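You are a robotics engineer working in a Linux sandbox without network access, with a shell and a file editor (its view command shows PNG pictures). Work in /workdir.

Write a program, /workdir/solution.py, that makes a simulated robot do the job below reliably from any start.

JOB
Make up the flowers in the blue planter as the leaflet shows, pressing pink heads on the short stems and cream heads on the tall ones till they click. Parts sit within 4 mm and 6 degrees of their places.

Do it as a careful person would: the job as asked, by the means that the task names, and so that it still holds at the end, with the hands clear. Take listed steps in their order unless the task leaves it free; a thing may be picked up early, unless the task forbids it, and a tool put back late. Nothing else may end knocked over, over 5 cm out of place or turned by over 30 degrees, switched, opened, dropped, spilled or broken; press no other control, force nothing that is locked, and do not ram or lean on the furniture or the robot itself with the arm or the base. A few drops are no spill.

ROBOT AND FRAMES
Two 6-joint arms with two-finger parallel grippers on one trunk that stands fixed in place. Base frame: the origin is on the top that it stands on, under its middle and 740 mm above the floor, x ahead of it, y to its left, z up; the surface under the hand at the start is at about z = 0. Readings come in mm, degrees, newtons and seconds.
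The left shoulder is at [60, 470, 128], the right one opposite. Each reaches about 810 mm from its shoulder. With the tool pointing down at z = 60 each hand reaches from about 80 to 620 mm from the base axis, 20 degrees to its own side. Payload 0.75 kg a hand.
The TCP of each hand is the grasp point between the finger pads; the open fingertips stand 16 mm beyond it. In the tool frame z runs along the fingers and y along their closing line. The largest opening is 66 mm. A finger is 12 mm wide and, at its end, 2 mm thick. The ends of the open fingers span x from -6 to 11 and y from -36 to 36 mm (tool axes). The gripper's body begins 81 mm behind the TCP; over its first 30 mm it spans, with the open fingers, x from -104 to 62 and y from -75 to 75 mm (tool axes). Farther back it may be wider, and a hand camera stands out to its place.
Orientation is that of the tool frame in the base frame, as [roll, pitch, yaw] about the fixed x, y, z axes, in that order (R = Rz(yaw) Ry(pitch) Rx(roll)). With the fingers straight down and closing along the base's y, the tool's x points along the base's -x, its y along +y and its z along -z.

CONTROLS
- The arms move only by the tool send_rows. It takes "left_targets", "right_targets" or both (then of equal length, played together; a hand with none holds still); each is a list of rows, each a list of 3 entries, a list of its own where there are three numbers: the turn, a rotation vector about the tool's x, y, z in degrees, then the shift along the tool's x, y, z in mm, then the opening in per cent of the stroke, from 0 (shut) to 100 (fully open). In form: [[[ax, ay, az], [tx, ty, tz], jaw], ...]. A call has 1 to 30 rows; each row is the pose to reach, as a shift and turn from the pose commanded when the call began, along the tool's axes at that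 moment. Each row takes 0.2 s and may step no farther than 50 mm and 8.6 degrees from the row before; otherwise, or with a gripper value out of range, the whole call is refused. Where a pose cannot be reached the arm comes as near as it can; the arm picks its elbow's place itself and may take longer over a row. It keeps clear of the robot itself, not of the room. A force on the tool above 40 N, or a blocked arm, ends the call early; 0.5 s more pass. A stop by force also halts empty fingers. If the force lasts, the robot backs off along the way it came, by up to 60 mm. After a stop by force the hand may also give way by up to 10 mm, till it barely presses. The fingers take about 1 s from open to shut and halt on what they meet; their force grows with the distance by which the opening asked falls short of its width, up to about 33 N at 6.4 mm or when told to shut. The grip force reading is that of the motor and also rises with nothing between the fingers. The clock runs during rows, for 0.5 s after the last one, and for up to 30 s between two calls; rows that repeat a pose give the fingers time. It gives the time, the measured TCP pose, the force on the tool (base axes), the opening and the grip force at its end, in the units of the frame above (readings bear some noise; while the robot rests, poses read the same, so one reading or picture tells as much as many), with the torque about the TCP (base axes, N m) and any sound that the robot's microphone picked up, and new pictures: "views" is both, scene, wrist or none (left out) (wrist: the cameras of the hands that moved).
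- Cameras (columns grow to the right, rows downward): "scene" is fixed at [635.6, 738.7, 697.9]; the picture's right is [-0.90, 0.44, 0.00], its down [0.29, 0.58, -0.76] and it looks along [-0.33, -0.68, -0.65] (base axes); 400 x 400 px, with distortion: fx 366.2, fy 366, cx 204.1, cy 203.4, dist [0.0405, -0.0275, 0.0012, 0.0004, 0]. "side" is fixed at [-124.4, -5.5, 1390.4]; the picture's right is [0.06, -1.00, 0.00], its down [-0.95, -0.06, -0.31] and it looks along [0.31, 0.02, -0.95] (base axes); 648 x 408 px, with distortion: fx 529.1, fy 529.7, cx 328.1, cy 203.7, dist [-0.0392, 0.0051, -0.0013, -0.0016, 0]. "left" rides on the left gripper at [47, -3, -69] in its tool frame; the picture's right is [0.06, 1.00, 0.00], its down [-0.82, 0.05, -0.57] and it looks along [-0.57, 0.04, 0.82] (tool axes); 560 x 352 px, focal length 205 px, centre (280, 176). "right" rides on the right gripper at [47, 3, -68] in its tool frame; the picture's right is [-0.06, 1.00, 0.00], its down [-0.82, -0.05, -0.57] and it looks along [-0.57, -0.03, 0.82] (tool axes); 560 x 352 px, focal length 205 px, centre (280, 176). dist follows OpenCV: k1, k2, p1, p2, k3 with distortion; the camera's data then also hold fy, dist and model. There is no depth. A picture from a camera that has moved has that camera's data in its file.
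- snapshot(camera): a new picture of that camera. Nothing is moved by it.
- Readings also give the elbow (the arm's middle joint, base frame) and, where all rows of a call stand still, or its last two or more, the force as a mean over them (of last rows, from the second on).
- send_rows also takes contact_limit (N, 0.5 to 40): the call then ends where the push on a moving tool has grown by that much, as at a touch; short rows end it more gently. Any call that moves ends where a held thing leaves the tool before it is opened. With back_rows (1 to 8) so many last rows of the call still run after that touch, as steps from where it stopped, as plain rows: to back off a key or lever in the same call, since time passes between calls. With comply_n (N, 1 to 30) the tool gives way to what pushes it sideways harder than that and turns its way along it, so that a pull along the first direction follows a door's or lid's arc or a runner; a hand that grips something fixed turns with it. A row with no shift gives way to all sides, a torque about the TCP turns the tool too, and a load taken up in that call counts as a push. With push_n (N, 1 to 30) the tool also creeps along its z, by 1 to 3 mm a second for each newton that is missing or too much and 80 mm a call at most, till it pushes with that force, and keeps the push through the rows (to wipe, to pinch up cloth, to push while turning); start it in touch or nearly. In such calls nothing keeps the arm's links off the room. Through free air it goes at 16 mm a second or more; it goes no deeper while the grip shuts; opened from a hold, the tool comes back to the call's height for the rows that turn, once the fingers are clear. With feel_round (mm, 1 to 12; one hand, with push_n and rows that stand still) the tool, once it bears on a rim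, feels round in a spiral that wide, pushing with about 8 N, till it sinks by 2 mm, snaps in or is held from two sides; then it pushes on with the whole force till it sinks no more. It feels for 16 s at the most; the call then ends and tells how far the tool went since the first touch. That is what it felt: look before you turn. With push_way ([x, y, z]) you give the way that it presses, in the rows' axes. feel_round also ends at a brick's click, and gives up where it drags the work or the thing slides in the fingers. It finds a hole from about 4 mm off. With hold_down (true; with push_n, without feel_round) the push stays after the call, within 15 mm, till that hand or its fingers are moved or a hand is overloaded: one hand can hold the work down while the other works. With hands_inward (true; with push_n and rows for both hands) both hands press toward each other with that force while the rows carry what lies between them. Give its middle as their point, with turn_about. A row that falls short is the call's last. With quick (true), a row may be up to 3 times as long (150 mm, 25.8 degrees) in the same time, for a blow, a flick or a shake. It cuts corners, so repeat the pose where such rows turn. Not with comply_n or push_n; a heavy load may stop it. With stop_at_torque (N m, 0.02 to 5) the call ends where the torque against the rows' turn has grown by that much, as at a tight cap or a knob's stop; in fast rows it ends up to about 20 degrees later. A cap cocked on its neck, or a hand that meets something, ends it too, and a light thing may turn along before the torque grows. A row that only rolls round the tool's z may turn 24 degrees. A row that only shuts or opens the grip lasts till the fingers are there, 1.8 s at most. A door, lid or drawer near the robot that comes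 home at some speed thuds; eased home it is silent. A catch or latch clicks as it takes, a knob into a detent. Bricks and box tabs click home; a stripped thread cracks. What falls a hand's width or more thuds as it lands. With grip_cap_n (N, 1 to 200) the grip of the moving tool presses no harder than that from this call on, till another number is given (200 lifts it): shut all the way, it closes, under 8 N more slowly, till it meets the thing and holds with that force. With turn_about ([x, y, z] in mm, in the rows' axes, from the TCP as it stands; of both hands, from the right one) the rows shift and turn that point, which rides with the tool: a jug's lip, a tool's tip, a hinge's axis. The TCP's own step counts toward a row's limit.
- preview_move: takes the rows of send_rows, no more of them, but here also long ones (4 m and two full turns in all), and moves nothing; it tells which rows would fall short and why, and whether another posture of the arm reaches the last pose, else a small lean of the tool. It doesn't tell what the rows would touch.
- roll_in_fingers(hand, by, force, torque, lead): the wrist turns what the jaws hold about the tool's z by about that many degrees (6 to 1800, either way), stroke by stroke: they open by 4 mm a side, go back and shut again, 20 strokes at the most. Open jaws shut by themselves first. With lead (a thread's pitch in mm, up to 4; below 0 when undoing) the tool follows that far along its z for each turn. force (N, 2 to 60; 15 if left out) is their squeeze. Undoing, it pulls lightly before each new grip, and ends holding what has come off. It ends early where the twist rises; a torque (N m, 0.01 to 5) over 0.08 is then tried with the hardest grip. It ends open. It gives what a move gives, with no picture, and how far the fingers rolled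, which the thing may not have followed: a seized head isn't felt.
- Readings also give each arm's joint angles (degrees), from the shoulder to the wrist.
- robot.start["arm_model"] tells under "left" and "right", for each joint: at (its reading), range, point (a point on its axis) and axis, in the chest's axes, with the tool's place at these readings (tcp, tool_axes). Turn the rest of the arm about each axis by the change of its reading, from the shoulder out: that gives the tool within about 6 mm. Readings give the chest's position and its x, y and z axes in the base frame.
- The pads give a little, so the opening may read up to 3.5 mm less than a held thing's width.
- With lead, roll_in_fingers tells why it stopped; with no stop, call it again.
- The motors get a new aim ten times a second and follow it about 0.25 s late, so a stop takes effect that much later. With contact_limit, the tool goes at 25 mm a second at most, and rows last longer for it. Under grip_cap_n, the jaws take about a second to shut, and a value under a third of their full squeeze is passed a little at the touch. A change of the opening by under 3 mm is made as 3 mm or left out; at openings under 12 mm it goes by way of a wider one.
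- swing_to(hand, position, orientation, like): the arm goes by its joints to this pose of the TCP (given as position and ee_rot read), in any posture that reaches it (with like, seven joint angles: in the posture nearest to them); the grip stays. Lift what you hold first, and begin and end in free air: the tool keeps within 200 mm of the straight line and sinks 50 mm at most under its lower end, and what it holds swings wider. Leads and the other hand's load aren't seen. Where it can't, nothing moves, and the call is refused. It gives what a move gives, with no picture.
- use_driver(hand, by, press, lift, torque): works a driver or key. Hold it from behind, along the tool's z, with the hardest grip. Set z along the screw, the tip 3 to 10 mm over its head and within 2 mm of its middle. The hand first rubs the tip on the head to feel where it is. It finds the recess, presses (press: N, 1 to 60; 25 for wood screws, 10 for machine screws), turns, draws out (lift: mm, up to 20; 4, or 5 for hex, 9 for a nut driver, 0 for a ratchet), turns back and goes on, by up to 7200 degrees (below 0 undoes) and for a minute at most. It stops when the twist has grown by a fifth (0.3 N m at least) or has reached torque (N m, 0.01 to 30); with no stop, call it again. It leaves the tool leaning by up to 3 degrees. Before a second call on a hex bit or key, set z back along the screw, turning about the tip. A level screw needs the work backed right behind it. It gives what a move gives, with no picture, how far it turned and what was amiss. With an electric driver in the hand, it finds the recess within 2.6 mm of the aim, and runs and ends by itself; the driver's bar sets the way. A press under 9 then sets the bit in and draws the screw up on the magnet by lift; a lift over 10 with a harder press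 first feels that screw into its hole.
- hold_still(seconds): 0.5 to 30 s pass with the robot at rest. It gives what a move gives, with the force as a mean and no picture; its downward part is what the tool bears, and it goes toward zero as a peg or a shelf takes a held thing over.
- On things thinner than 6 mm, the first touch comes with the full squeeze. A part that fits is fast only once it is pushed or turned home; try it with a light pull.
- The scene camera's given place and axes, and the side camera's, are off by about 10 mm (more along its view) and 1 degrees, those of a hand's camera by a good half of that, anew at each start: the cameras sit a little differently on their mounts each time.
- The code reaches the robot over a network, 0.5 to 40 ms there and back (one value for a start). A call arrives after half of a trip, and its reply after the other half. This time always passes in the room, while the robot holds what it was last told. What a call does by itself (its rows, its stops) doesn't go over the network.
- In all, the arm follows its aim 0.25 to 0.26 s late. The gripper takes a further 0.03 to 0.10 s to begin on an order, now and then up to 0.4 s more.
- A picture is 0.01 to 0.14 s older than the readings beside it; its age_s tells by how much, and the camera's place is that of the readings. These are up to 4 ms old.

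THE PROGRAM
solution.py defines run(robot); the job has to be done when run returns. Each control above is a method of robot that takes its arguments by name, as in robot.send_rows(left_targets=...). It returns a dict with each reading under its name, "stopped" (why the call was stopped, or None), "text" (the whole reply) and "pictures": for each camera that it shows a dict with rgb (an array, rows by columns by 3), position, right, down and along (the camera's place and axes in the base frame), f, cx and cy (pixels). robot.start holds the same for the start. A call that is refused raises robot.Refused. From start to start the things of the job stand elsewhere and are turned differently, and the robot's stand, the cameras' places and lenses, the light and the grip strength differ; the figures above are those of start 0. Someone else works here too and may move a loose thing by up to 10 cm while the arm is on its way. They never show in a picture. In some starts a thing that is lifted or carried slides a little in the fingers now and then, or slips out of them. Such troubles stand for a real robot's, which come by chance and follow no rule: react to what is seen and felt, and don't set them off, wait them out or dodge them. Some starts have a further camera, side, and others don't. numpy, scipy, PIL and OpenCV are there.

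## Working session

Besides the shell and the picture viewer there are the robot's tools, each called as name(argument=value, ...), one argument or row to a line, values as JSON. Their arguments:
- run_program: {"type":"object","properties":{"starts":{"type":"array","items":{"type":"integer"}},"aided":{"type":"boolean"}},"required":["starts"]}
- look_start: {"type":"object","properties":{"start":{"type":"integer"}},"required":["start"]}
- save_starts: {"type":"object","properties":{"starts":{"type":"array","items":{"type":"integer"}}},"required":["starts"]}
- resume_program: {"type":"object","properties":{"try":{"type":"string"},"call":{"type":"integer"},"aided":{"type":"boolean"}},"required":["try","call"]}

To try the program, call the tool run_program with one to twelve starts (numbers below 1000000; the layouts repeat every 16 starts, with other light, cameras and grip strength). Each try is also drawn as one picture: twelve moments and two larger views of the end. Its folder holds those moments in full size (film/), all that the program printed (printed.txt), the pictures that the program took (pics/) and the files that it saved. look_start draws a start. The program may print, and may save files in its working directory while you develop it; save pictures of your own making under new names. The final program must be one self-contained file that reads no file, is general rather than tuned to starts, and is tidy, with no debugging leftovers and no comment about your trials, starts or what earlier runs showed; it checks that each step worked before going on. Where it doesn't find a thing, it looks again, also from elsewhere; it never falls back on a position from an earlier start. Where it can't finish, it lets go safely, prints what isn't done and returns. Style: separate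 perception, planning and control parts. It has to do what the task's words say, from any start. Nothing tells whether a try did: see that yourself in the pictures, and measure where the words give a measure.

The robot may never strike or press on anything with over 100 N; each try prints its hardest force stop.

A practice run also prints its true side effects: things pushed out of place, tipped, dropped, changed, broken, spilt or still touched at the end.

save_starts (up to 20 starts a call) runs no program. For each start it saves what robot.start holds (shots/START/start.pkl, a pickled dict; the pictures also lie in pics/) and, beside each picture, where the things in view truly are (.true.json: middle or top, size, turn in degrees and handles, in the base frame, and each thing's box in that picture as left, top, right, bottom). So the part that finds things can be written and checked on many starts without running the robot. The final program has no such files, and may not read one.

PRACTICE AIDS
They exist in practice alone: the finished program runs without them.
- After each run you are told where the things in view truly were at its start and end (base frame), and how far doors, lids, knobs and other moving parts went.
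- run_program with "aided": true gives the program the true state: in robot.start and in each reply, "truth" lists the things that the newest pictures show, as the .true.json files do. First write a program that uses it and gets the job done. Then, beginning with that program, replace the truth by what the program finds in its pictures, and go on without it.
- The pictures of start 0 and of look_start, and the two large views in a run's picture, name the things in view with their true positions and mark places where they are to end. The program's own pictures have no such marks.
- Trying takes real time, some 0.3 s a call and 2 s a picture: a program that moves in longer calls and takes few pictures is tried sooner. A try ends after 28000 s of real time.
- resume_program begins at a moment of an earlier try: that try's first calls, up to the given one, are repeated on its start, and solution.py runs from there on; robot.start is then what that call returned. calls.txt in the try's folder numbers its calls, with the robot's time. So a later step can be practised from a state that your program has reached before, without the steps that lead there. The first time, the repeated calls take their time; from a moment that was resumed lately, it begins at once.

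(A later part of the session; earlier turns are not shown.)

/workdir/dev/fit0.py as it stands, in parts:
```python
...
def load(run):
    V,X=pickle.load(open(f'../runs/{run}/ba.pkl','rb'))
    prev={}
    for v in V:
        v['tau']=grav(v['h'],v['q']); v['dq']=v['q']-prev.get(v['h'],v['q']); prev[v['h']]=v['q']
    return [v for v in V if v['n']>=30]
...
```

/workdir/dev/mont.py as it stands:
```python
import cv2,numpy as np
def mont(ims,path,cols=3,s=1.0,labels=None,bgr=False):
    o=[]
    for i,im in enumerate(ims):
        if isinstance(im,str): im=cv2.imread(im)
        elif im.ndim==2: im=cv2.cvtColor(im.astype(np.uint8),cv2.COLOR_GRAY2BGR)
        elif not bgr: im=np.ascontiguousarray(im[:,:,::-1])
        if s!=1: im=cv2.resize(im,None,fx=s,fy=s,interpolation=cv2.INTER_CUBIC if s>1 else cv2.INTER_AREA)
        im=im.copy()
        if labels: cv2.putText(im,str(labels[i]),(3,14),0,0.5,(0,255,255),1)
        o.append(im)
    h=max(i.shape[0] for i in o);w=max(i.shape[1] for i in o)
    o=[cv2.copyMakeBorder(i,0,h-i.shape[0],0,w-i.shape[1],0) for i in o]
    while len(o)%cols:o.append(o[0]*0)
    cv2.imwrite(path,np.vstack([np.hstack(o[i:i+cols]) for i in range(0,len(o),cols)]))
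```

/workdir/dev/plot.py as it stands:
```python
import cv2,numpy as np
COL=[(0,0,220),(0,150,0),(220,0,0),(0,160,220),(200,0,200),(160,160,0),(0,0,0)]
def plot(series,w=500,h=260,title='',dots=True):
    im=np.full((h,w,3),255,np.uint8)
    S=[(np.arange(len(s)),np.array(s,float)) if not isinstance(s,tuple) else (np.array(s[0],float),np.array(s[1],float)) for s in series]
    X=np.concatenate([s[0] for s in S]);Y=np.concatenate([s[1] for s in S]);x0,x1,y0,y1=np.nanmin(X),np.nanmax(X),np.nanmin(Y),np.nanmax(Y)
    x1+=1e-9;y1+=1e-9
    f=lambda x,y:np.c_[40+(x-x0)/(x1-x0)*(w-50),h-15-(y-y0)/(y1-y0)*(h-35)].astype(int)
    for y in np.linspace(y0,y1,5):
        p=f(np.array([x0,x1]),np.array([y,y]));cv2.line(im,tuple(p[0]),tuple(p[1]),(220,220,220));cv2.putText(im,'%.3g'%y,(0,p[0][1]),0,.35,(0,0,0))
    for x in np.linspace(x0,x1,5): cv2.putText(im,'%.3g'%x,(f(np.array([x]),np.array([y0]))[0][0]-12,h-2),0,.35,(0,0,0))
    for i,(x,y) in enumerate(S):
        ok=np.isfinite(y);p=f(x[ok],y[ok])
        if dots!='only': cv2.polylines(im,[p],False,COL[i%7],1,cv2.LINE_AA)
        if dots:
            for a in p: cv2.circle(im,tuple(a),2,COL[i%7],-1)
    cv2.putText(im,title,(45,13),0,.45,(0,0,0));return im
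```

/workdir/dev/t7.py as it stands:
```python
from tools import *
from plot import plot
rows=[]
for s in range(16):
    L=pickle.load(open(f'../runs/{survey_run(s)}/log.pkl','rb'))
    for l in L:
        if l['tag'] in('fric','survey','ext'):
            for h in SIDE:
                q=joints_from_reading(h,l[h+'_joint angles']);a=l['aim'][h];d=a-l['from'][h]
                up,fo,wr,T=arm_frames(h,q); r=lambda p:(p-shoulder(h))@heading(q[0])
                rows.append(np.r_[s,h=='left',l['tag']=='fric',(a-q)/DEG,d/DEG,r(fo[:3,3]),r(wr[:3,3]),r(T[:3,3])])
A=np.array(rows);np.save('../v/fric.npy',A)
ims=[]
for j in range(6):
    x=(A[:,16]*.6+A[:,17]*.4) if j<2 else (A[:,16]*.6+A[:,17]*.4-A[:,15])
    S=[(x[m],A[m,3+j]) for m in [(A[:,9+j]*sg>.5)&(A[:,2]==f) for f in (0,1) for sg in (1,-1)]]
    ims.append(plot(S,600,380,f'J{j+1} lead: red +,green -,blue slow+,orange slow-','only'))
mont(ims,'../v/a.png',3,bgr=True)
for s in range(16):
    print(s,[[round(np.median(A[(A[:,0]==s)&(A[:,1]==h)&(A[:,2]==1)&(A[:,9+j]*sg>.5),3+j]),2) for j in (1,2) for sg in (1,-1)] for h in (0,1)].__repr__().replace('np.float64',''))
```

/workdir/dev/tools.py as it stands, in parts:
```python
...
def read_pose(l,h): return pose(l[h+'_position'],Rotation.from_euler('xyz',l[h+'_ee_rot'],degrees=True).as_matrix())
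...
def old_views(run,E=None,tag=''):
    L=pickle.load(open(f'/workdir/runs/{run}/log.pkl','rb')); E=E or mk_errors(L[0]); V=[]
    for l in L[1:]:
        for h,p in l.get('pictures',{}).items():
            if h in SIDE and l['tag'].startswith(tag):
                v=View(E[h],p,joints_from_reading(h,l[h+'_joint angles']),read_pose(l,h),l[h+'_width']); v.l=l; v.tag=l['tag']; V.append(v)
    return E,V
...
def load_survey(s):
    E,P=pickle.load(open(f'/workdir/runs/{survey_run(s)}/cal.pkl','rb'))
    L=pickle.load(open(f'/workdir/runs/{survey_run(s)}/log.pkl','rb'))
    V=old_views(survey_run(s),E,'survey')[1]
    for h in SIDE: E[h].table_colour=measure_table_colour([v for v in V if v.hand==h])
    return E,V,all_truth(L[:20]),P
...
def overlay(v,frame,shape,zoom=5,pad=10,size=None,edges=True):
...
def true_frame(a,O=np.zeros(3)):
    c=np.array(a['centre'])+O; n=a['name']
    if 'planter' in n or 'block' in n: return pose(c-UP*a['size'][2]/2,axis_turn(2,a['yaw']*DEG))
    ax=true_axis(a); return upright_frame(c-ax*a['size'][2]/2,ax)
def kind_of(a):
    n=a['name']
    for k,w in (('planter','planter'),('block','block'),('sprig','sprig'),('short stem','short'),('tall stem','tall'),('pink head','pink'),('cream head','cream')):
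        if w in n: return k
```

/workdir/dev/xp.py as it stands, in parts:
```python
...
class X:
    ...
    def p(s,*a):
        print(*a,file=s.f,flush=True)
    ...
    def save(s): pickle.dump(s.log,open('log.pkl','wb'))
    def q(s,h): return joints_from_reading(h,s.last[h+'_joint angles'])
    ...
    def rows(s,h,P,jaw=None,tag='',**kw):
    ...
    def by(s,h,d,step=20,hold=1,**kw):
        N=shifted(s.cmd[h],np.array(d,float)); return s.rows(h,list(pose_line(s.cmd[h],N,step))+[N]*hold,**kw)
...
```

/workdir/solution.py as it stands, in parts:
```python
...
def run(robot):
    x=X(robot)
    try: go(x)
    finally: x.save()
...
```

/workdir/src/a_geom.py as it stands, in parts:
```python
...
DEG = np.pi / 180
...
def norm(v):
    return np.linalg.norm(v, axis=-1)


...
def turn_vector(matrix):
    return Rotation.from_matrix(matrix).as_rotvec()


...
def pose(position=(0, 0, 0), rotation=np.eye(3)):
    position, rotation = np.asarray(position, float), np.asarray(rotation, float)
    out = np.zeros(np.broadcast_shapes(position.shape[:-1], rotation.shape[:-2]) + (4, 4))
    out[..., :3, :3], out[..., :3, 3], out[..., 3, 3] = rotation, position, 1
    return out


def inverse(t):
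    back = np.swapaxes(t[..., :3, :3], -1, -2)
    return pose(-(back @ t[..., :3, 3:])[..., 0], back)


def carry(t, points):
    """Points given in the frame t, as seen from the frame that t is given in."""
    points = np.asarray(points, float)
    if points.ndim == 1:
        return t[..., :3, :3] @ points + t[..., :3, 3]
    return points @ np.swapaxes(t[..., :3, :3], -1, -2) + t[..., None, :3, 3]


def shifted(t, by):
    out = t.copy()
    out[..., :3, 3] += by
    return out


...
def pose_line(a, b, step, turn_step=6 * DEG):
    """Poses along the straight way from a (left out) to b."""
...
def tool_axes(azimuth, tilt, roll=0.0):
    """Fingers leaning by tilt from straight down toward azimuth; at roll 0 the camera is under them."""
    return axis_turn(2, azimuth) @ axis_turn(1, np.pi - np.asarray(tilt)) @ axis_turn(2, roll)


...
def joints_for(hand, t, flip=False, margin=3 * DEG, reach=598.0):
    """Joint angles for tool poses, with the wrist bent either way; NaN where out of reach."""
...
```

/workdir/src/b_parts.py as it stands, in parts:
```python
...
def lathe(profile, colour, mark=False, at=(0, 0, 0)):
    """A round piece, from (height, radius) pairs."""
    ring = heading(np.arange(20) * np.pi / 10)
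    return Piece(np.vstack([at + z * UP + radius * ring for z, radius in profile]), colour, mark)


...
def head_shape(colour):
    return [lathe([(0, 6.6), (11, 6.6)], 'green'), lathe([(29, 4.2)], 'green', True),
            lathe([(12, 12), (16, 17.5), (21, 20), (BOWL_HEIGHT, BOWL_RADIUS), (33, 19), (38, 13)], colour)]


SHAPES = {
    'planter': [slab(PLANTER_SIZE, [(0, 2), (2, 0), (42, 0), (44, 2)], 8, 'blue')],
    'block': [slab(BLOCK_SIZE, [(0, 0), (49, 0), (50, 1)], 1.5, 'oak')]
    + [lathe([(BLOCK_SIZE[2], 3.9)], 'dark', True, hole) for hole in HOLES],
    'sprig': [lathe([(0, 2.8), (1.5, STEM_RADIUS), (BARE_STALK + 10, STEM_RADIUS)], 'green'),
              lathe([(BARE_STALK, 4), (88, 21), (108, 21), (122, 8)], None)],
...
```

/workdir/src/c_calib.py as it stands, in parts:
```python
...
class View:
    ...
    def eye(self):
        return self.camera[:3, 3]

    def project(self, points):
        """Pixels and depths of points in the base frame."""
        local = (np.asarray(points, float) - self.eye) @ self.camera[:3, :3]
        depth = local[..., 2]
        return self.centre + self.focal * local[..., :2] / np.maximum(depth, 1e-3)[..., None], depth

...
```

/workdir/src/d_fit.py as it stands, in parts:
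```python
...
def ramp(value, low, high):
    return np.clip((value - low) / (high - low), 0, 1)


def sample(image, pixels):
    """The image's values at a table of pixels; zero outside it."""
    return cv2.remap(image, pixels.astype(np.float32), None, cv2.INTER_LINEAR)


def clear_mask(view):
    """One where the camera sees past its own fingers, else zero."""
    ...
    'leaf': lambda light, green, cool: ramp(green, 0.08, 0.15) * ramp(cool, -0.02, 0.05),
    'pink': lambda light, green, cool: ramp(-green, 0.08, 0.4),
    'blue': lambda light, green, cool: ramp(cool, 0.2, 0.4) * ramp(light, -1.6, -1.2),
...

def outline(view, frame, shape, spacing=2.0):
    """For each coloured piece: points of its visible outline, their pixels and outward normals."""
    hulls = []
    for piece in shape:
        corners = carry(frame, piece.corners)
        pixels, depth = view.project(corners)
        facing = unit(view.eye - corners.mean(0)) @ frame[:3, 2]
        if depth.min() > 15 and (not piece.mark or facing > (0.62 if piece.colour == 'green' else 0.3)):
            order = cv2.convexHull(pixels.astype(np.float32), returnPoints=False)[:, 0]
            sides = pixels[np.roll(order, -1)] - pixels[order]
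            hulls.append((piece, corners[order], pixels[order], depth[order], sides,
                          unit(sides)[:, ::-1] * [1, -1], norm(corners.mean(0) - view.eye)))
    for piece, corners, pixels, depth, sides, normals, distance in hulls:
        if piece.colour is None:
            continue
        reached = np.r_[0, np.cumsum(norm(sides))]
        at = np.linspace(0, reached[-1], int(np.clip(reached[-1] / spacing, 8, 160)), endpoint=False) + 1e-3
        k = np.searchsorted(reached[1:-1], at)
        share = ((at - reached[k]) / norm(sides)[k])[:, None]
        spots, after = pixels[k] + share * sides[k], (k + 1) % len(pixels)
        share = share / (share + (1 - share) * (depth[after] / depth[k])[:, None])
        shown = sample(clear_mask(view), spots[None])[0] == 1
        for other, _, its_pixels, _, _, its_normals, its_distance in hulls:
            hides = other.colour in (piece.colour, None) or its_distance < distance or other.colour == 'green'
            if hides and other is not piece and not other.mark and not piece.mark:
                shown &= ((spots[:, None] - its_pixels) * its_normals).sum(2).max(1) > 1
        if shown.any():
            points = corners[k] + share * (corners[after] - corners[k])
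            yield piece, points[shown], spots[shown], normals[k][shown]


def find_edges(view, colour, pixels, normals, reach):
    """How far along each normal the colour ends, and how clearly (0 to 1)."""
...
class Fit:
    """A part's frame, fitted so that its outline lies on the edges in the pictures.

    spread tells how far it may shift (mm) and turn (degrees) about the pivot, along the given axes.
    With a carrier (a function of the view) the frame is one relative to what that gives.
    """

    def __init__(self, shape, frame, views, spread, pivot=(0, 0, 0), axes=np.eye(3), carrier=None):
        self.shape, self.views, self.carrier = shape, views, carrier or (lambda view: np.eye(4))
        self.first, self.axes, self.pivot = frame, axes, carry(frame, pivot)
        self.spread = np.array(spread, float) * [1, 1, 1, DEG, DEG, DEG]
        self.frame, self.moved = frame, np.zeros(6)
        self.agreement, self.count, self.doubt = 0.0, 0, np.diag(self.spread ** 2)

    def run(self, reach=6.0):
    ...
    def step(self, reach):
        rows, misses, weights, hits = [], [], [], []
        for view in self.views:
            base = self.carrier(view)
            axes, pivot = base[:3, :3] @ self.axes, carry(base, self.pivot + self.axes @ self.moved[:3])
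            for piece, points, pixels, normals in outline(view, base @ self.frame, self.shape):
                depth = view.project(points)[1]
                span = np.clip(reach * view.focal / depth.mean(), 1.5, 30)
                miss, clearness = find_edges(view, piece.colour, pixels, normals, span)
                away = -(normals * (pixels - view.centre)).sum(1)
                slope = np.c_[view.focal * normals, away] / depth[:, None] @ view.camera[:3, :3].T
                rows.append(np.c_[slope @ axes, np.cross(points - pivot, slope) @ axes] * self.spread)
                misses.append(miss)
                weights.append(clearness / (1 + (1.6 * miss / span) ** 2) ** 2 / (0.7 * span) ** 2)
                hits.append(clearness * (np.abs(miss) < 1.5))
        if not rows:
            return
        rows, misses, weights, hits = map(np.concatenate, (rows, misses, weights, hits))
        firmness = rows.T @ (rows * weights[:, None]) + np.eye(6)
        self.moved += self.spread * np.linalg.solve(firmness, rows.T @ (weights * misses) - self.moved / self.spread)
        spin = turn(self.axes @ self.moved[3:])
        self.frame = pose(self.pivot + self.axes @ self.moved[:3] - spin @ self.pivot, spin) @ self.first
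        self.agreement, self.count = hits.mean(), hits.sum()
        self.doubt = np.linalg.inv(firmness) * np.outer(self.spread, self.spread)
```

View /workdir/v/a.png

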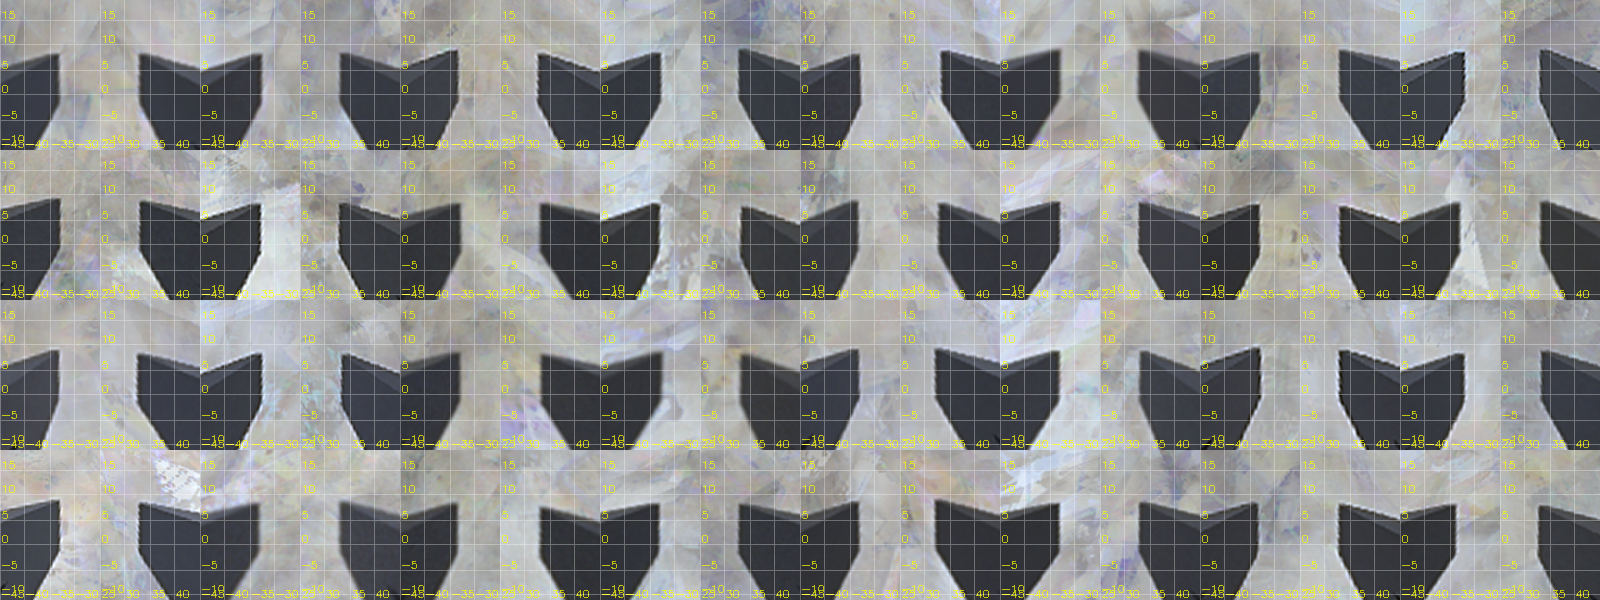

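```bash
cd /workdir/dev; cat > t14.py <<'E'
from tools import *
E,P=pickle.load(open('/workdir/runs/015_start0/cal.pkl','rb'))
E,S,T,P=load_survey(0)
_,V=old_views('007_start0',E,'obj'); ims=[]
for k in ('planter','block','sprig','short stem','tall stem','pink head'):
    for a in [a for a in T if kind_of(a)==k][:2 if 'head' in k else 1]:
        f=Fit(SHAPES[k],true_frame(a,[2,-3,2]),V+S,[10,10,10,2,2,4]).run(10); print(k,f.moved[:3],f.moved[3:]/DEG,f.agreement)
        n=lambda v:sum(len(o[1]) for o in outline(v,f.frame,SHAPES[k],1))/norm(v.eye-f.frame[:3,3])
        for v in sorted(V,key=n)[::-1][:4:2] if 'head' not in k else sorted(V,key=n)[::-1][:3]: ims.append(overlay(v,f.frame,SHAPES[k],size=390))
mont(ims,'../v/a.png',4,1)
E
python t14.py
```

```text
planter [ 0.65  1.36 -1.03] [ 0.39  0.27 -0.07] 0.7297652
block [ 2.3  -1.38  2.39] [-0.06 -1.88 -0.38] 0.77358896
sprig [4.12 0.34 1.29] [-0.15  1.28 -6.78] 0.99366564
short stem [-1.36 -0.74  1.8 ] [ 0.32 -0.51 -1.64] 0.75124633
tall stem [-6.94  0.73  1.05] [1.76 3.31 2.29] 0.78604615
pink head [3.04 3.08 0.08] [3.12 0.76 0.12] 0.8475896
pink head [ 4.29 -1.71  1.42] [-2.44  1.53  0.91] 0.8733468
```

View /workdir/v/a.png

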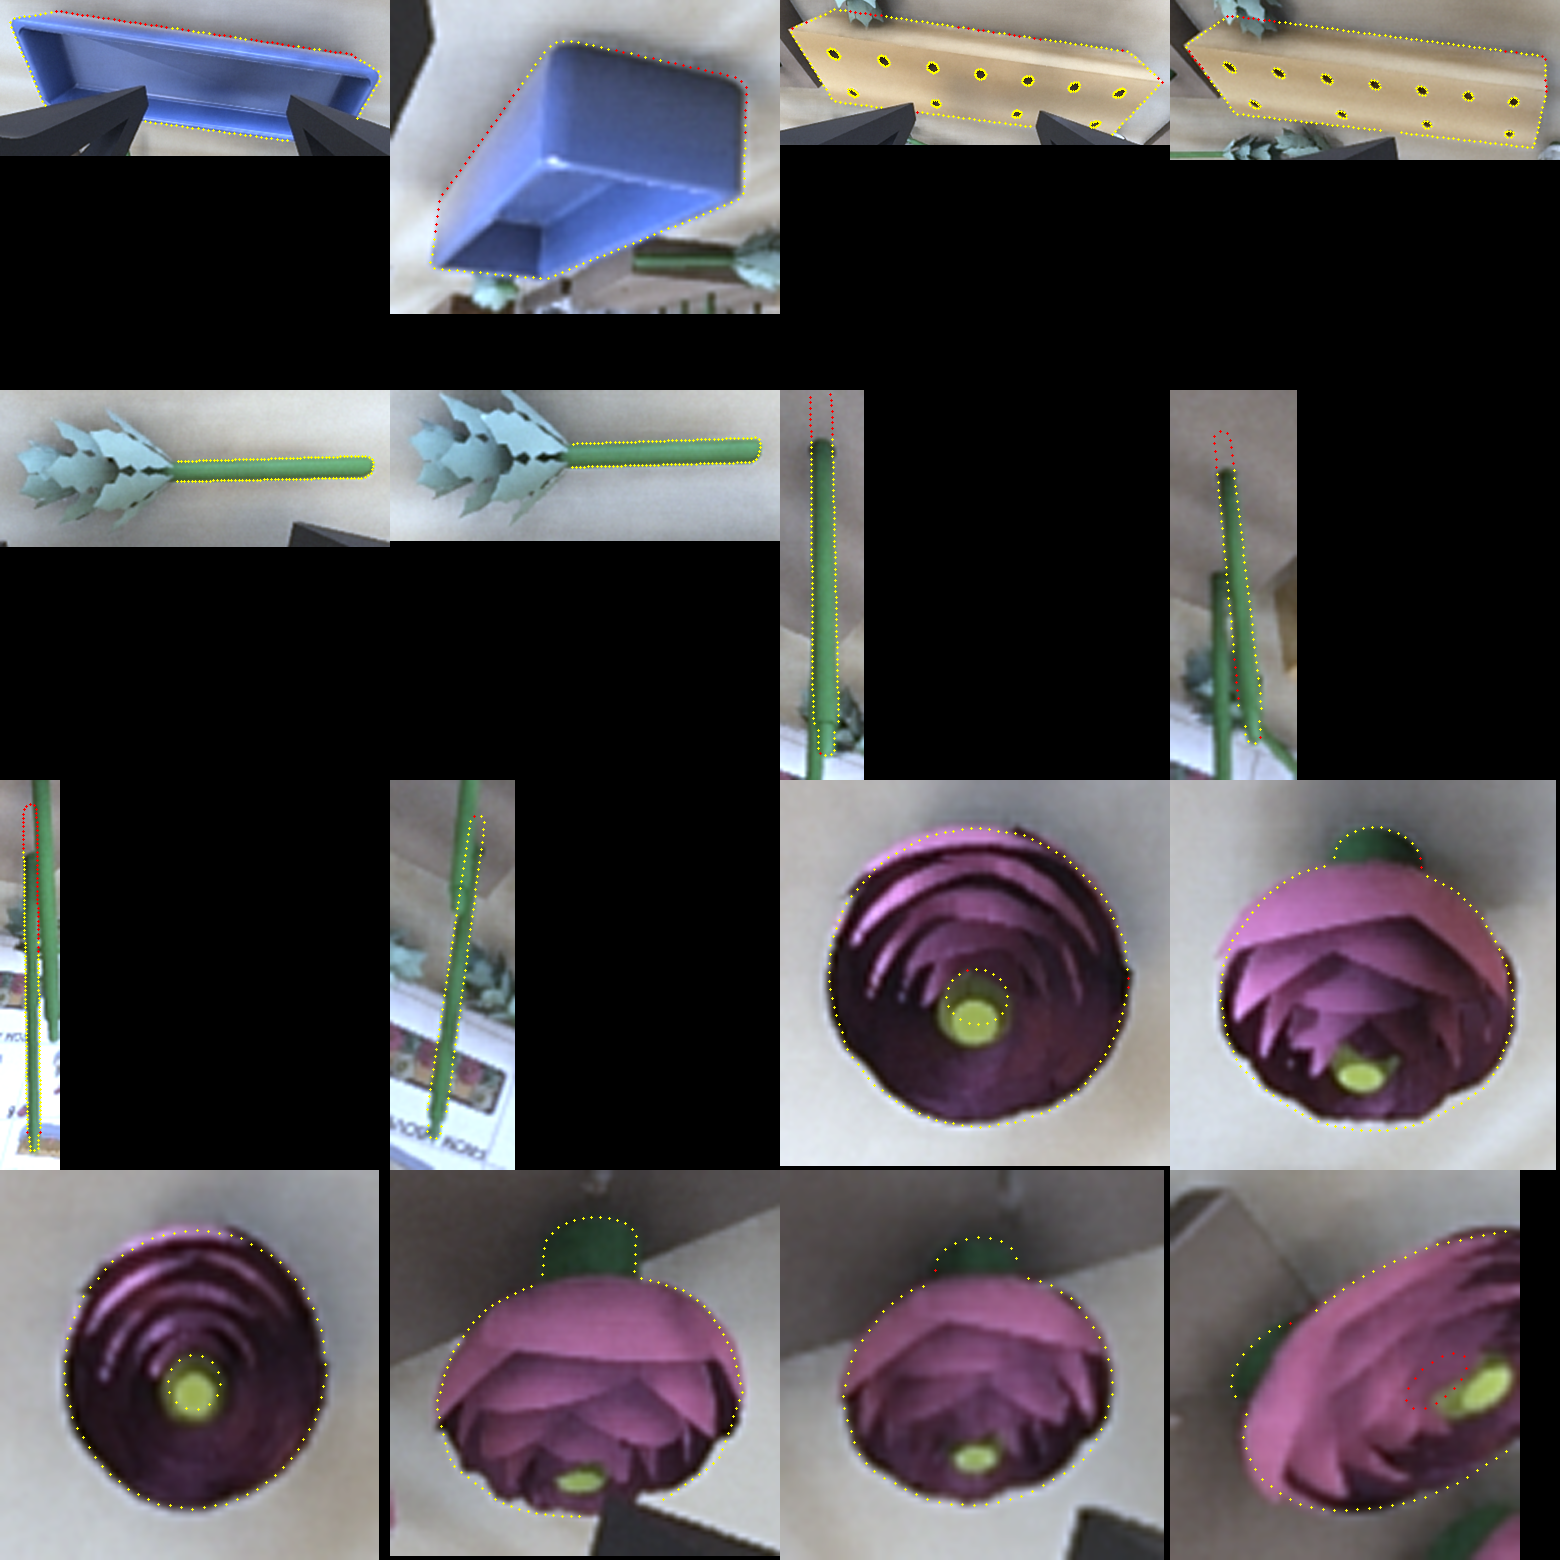

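```bash
cd /workdir/src; python - <<'E'
s=open('d_fit.py').read()
s=s.replace('''    'pink': lambda''','''    'yellow': lambda light, green, cool: ramp(green, 0.08, 0.2) * np.minimum(np.exp(light), 1.3),
    'pink': lambda''')
s=s.replace("(not piece.mark or facing > (0.62 if piece.colour == 'green' else 0.3))","(facing > 0.35 or not piece.mark)")
s=s.replace("def outline(view, frame, shape, spacing=2.0):","def outline(view, frame, shape, above=-np.inf, spacing=2.0):")
s=s.replace('''        shown = sample(clear_mask(view), spots[None])[0] == 1
''','''        points = corners[k] + share * (corners[after] - corners[k])
        shown = (sample(clear_mask(view), spots[None])[0] == 1) & (points[:, 2] > above)
''')
s=s.replace('''            points = corners[k] + share * (corners[after] - corners[k])
            yield''','''            yield''')
s=s.replace("axes=np.eye(3), carrier=None):","axes=np.eye(3), carrier=None, above=-np.inf):")
s=s.replace("self.first, self.axes, self.pivot = frame, axes, carry(frame, pivot)","self.first, self.axes, self.pivot, self.above = frame, axes, carry(frame, pivot), above")
s=s.replace("base @ self.frame, self.shape):","base @ self.frame, self.shape, self.above):")
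s=s.replace("relative to what that gives.\n","relative to what that gives.\n    Only what lies above the given level counts.\n")
open('d_fit.py','w').write(s)
s=open('b_parts.py').read()
s=s.replace("lathe([(29, 4.2)], 'green', True)","lathe([(37, 3.3)], 'yellow', True)").replace("3.9)], 'dark'","3.6)], 'dark'")
open('b_parts.py','w').write(s)
E
cd ../dev; cat > t15.py <<'E'
from tools import *
E,S,T,P=load_survey(0)
_,V=old_views('007_start0',E,'obj'); ims=[]
def res(f,V,shape,above=-9e9):
    o=[]
    for v in V:
        for piece,P,px,n in outline(v,f,shape,above):
            m,w=find_edges(v,piece.colour,px,n,2.5); d=v.project(P)[1]/v.focal
            o.append(np.c_[carry(inverse(f),P),m*d,w,d,np.full(len(m),shape.index(piece))])
    o=np.vstack(o); return o[o[:,4]>.6]
for a in T:
    k=kind_of(a); sh=SHAPES[k]
    if k=='pink head':
        f=Fit([sh[0],sh[2]],true_frame(a,[4,-2,2]),V+S,[10,10,10,.1,.1,4]).run(10)
        g=Fit([sh[1]],f.frame,V,[5,5,5,.01,.01,.01]).run(5); r=res(g.frame,V,[sh[1]]); print('disc',f.frame[:3,3],g.moved[:3],r[:,3].mean(),r[:,3].std(),g.agreement)
        r=res(f.frame,V,sh); r=r[r[:,5]<1]
        print([(z,p,round(np.median(r[m,3]),2)) for p in (0,2) for z in range(0,40,5) if (m:=(r[:,6]==p)&(r[:,2]>z-1)&(r[:,2]<z+4)).sum()>10].__repr__().replace('np.float64',''))
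for s in range(0,16,2):
    E,V,T,P=load_survey(s)
    for a in T:
        k=kind_of(a); sh=SHAPES[k]
        if k in('block','planter'):
            f=Fit(sh[1:] if k=='block' else sh,true_frame(a),V,[10,10,10,1,1,4],above=35).run(12); r=res(f.frame,V,sh,35); b=r[r[:,6]==0]; L=a['size']
            print(s,k,f.moved[:3],f.moved[3:]/DEG,round(f.agreement,2),np.array([np.median(b[m,3]) for m in (b[:,0]>L[0]/2-3,b[:,0]<3-L[0]/2,b[:,1]>L[1]/2-3,b[:,1]<3-L[1]/2)]), np.median(r[r[:,6]>0,3]) if k=='block' else '')
E
python t15.py
```

```text
disc [176.42 298.68   1.71] [-0.26 -0.36  0.16] 0.0317526580013153 0.931789374330954 0.88747346
[(0, 0, (0.65)), (15, 2, (-0.21)), (20, 2, (0.59)), (25, 2, (0.16)), (30, 2, (-0.1)), (35, 2, (-0.88))]
disc [372.92 461.37  13.25] [-0.06  0.19  0.53] -0.04655481448790565 0.1375867440017742 1.0
[(0, 0, (0.42)), (15, 2, (-0.39)), (20, 2, (0.49)), (25, 2, (0.37)), (30, 2, (-0.78)), (35, 2, (-0.66))]
disc [440.65 469.87  13.81] [-0.4  -0.11  1.02] -0.010583394261956076 0.25961818612706183 0.86768323
[(0, 0, (0.58)), (15, 2, (-0.63)), (35, 2, (-0.55))]
0 planter [ 3.51 -0.91  0.58] [ 0.36 -0.49 -0.2 ] 1.0 [ 0.1   0.57 -0.39  0.01] 
0 block [ 2.8  -4.16  3.84] [ 0.17 -0.2  -0.38] 0.63 [1.55 0.53 0.47 0.28] -0.5360026213940247
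2 planter [ 5.1   0.31 -2.8 ] [ 0.4  -1.72  0.61] 0.97 [ 0.9   0.71 -0.2  -0.24] 
2 block [4.26 2.07 0.04] [-0.1  -0.07  0.63] 0.65 [ 0.74  0.78 -0.05  0.02] -0.5359635010036647
4 planter [ 1.11 -0.58 -0.92] [ 0.16 -0.96 -0.37] 0.99 [ 0.06  0.42 -0.66 -0.57] 
4 block [ 1.7  -1.97  1.96] [ 0.08 -0.29  0.19] 0.72 [0.43 0.28 0.62 1.21] -0.22574893211417776
6 planter [ 2.02 -0.7  -2.61] [-0.35 -1.59 -0.13] 1.0 [ 0.22  0.62 -0.1  -0.39] 
6 block [ 1.34 -0.03 -0.55] [-0.12  0.06  0.01] 0.78 [0.42 1.05 0.24 0.46] -0.5418028130882253
8 planter [-0.36  0.57 -1.18] [ 0.11 -0.38 -0.31] 0.98 [ 0.27 -0.64 -0.12 -0.29] 
8 block [-0.13 -0.05  1.58] [ 0.13 -0.19  0.25] 0.83 [0.49 0.84 0.48 0.28] -0.3422548641139469
10 planter [1.13 1.87 1.47] [ 0.26 -0.   -0.13] 0.94 [ 0.41 -0.02 -0.23 -0.59] 
10 block [1.2  1.82 4.08] [ 0.08 -0.55  0.11] 0.72 [0.41 0.64 0.41 0.34] -0.479022147179262
12 planter [ 5.    0.93 -2.93] [ 0.08 -0.65  0.21] 0.96 [ 0.27  0.48 -0.36 -0.15] 
12 block [ 4.99  1.33 -1.28] [0.19 0.07 0.42] 0.75 [0.41 0.99 0.17 0.49] -0.4468216418807154
14 planter [ 4.5  -4.11 -2.22] [ 0.25 -0.23  0.08] 0.99 [-0.58 -0.25 -0.03 -0.05] 
14 block [ 3.94 -3.21 -0.49] [ 0.07  0.23 -0.09] 0.63 [-0.05  0.14  0.25 -0.12] -0.5104977542853075
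```

```bash
cd /workdir/src; sed -i 's/\[(0, 2), (2, 0), (42, 0), (44, 2)\]/[(0, 2), (2, 0), (39.5, 0), (41.5, 2)]/; s/lathe(\[(37, 3.3)\]/lathe([(37.5, 3.3)]/; s/(0, 6.6), (11, 6.6)/(0, 7), (11, 7)/; s/3.6)\], .dark./3.3)], '"'dark'"'/; s/\[(12, 12), (16, 17.5), (21, 20), (BOWL_HEIGHT, BOWL_RADIUS), (33, 19), (38, 13)\]/[(12, 12), (16, 17.2), (21, 20.4), (BOWL_HEIGHT, BOWL_RADIUS), (33, 18.5), (38, 12)]/' b_parts.py; cd ../dev; python t7.py | tail -16 | cut -c1-120
```

```text
0 [[(-0.5), (-2.15), (0.3), (-0.7)], [(-0.15), (-2.15), (-0.0), (-0.7)]]
1 [[(-0.3), (-2.2), (0.3), (-0.4)], [(-0.25), (-2.35), (0.1), (-0.35)]]
2 [[(-0.15), (-2.35), (0.05), (-0.3)], [(-0.4), (-2.3), (0.15), (-0.35)]]
3 [[(-0.6), (-2.15), (0.6), (-0.15)], [(-0.05), (-2.3), (0.4), (-0.0)]]
4 [[(-0.1), (-2.0), (-0.2), (-0.55)], [(-0.4), (-2.25), (0.2), (-0.7)]]
5 [[(-0.1), (-2.2), (0.15), (-0.35)], [(0.15), (-2.0), (-0.35), (-0.95)]]
6 [[(-0.3), (-2.1), (0.4), (-0.6)], [(-0.05), (-2.35), (-0.0), (-0.7)]]
7 [[(-0.35), (-2.0), (0.25), (-0.7)], [(-0.25), (-2.2), (-0.1), (-0.15)]]
8 [[(-0.15), (-2.25), (0.05), (-0.7)], [(-0.35), (-2.3), (-0.05), (-0.35)]]
9 [[(-0.3), (-2.0), (0.35), (-0.8)], [(-0.25), (-2.25), (0.05), (-0.5)]]
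10 [[(-0.1), (-2.05), (0.15), (-1.2)], [(-0.45), (-2.15), (0.6), (-0.55)]]
11 [[(-0.4), (-1.9), (0.0), (-0.65)], [(-0.2), (-1.9), (0.3), (-0.55)]]
12 [[(0.05), (-2.2), (-0.1), (-0.15)], [(-0.1), (-1.75), (0.15), (-0.85)]]
13 [[(-0.5), (-2.3), (0.55), (-0.3)], [(-0.2), (-1.9), (-0.2), (-0.95)]]
14 [[(-0.15), (-2.15), (-0.05), (-0.6)], [(-0.4), (-1.9), (0.1), (-0.7)]]
15 [[(-0.4), (-2.25), (0.0), (-0.65)], [(-0.25), (-2.2), (0.05), (-0.65)]]
```

View /workdir/v/a.png

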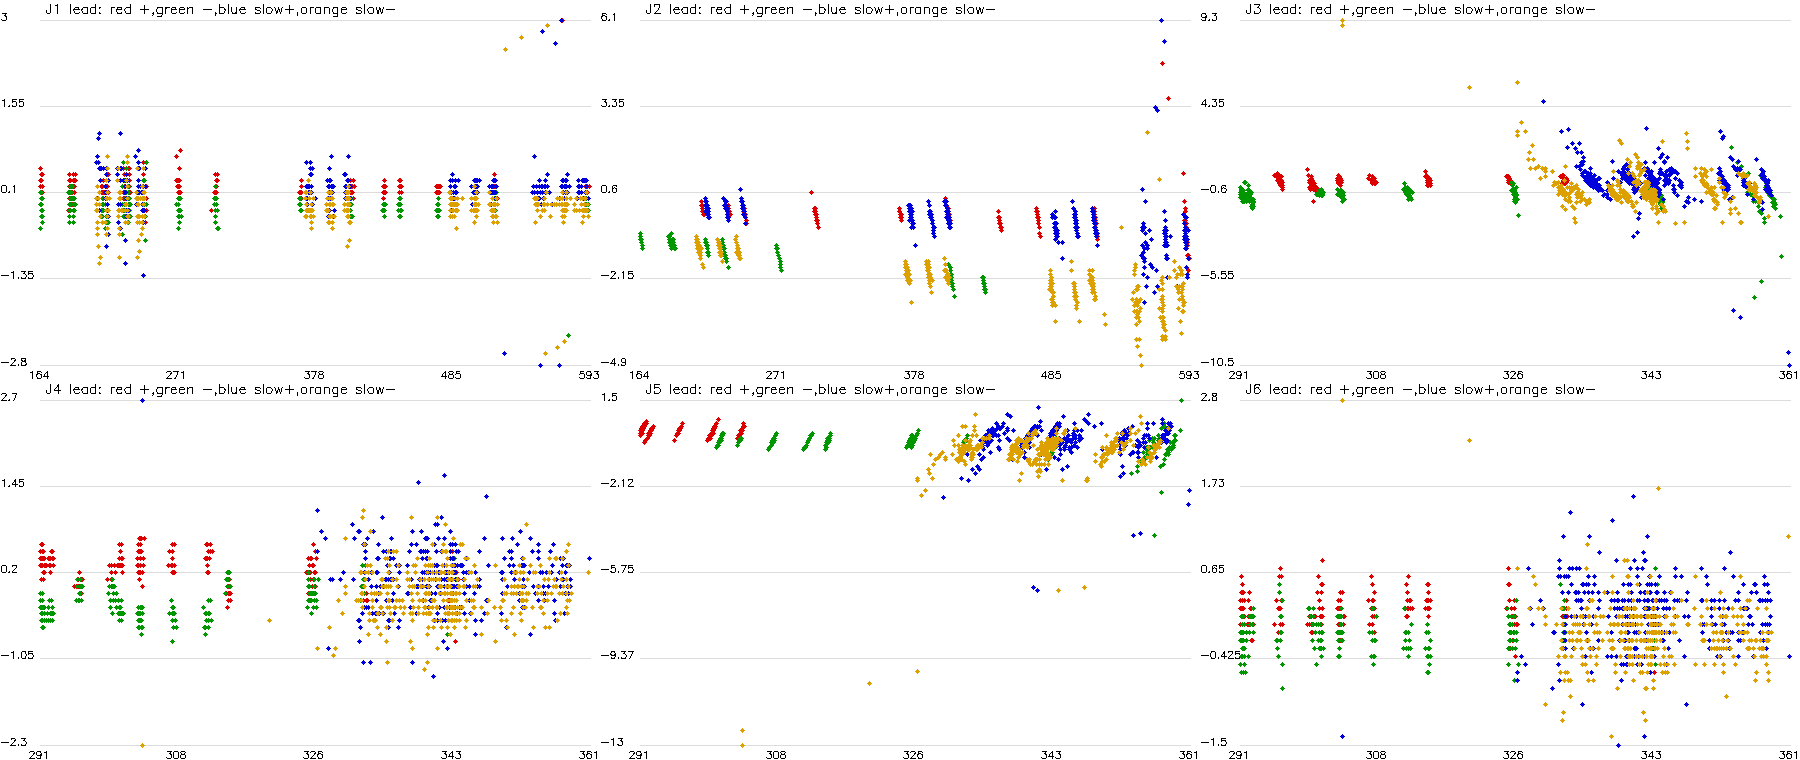

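```bash
cd /workdir; cat > solution.py <<'E'
import sys; sys.path.insert(0,'/workdir/dev')
from xp import *
def run(robot):
    x=X(robot)
    try: go(x)
    finally: x.save()
def go(x):
    h='left'
    x.swing(h); x.by(h,[0,0,100])
    P=pose([200,40,300],tool_axes(-50*DEG,25*DEG)); U=shifted(P,[6,6,55])
    def rep(tag,P=P):
        R=read_pose(x.last,h); x.p(tag,R[:3,3]-P[:3,3],turn_vector(R[:3,:3]@P[:3,:3].T)/DEG,(joints_for(h,P)-x.q(h))/DEG,x.last['clock'])
    for k in range(7):
        x.swing(h,U); x.swing(h,P); rep('swing')
    for k in range(8):
        x.swing(h,U); x.rows(h,list(pose_line(U,P,7))); rep('sw+rows')
    for k in range(12):
        x.rows(h,list(pose_line(P,U,20))+[U]+list(pose_line(U,P,7))); rep('rows')
    W=pose([260,200,380],tool_axes(-10*DEG,45*DEG))
    for k in range(10):
        x.rows(h,list(pose_line(P,W,30))); x.rows(h,list(pose_line(W,U,30))+[U]+list(pose_line(U,P,7))); rep('turn')
    x.swing(h,U); x.rows(h,list(pose_line(U,P,7))); rep('sw+rows')
    for k in range(8):
        x.by(h,[0,0,-3],hold=0); rep('step',x.cmd[h])
    for k in range(4):
        x.by(h,[0,0,0],hold=0); rep('still',x.cmd[h])
    for k in range(8):
        x.swing(h,shifted(x.cmd[h],[0,0,-3])); rep('swstep',x.cmd[h])
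    for k in range(12):
        x.by(h,[.7,0,0],hold=0); rep('xstep',x.cmd[h])
    for k in range(12):
        x.swing(h,shifted(x.cmd[h],[-.7,0,0])); rep('swxstep',x.cmd[h])
E
```

```text
(no output)
```

run_program(
  starts=[0],
  aided=true,
)

```text
start 0: the program ran to its end; ended at 174 s after 110 calls; force stops 0; side effects: none; picture: runs/017_start0/film.png
truly, at the start (base frame, mm): blue stoneware planter middle [212.0, 35.0, 22.0], turned -92.0 degrees; drilled oak block middle [437.0, 46.0, 25.0], turned -91.0 degrees; leaf sprig middle [250.0, -300.0, 26.0], turned 5.0 degrees; leaf sprig middle [344.0, -43.0, 26.0], turned 87.0 degrees; leaf sprig middle [541.0, -31.0, 26.0], turned -13.0 degrees; leaf sprig middle [550.0, -167.0, 26.0], turned -177.0 degrees; short flower stem middle [393.0, -172.0, 73.0], turned -86.0 degrees; short flower stem middle [398.0, -237.0, 73.0], turned -86.0 degrees; short flower stem middle [403.0, -303.0, 73.0], turned -86.0 degrees; tall flower stem middle [448.0, -137.0, 97.0], turned -86.0 degrees; tall flower stem middle [453.0, -203.0, 97.0], turned -86.0 degrees; tall flower stem middle [458.0, -268.0, 97.0], turned -86.0 degrees; tall flower stem middle [463.0, -333.0, 97.0], turned -86.0 degrees; pink flower head middle [171.0, 300.0, 20.0], turned 136.0 degrees; pink flower head middle [366.0, 465.0, 30.0], turned 89.0 degrees; pink flower head middle [433.0, 474.0, 30.0], turned 81.0 degrees
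truly, at the end (base frame, mm): blue stoneware planter middle [212.0, 35.0, 22.0], turned -92.0 degrees; drilled oak block middle [437.0, 46.0, 25.0], turned -91.0 degrees; leaf sprig middle [250.0, -300.0, 26.0], turned 5.0 degrees; leaf sprig middle [344.0, -43.0, 26.0], turned 87.0 degrees; leaf sprig middle [541.0, -31.0, 26.0], turned -13.0 degrees; leaf sprig middle [550.0, -167.0, 26.0], turned -177.0 degrees; short flower stem middle [393.0, -172.0, 73.0], turned -86.0 degrees; short flower stem middle [398.0, -237.0, 73.0], turned -86.0 degrees; short flower stem middle [403.0, -303.0, 73.0], turned -86.0 degrees; tall flower stem middle [448.0, -137.0, 97.0], turned -86.0 degrees; tall flower stem middle [453.0, -203.0, 97.0], turned -86.0 degrees; tall flower stem middle [458.0, -268.0, 97.0], turned -86.0 degrees; tall flower stem middle [463.0, -333.0, 97.0], turned -86.0 degrees; pink flower head middle [171.0, 300.0, 20.0], turned 136.0 degrees; pink flower head middle [366.0, 465.0, 30.0], turned 89.0 degrees; pink flower head middle [433.0, 474.0, 30.0], turned 81.0 degrees
```

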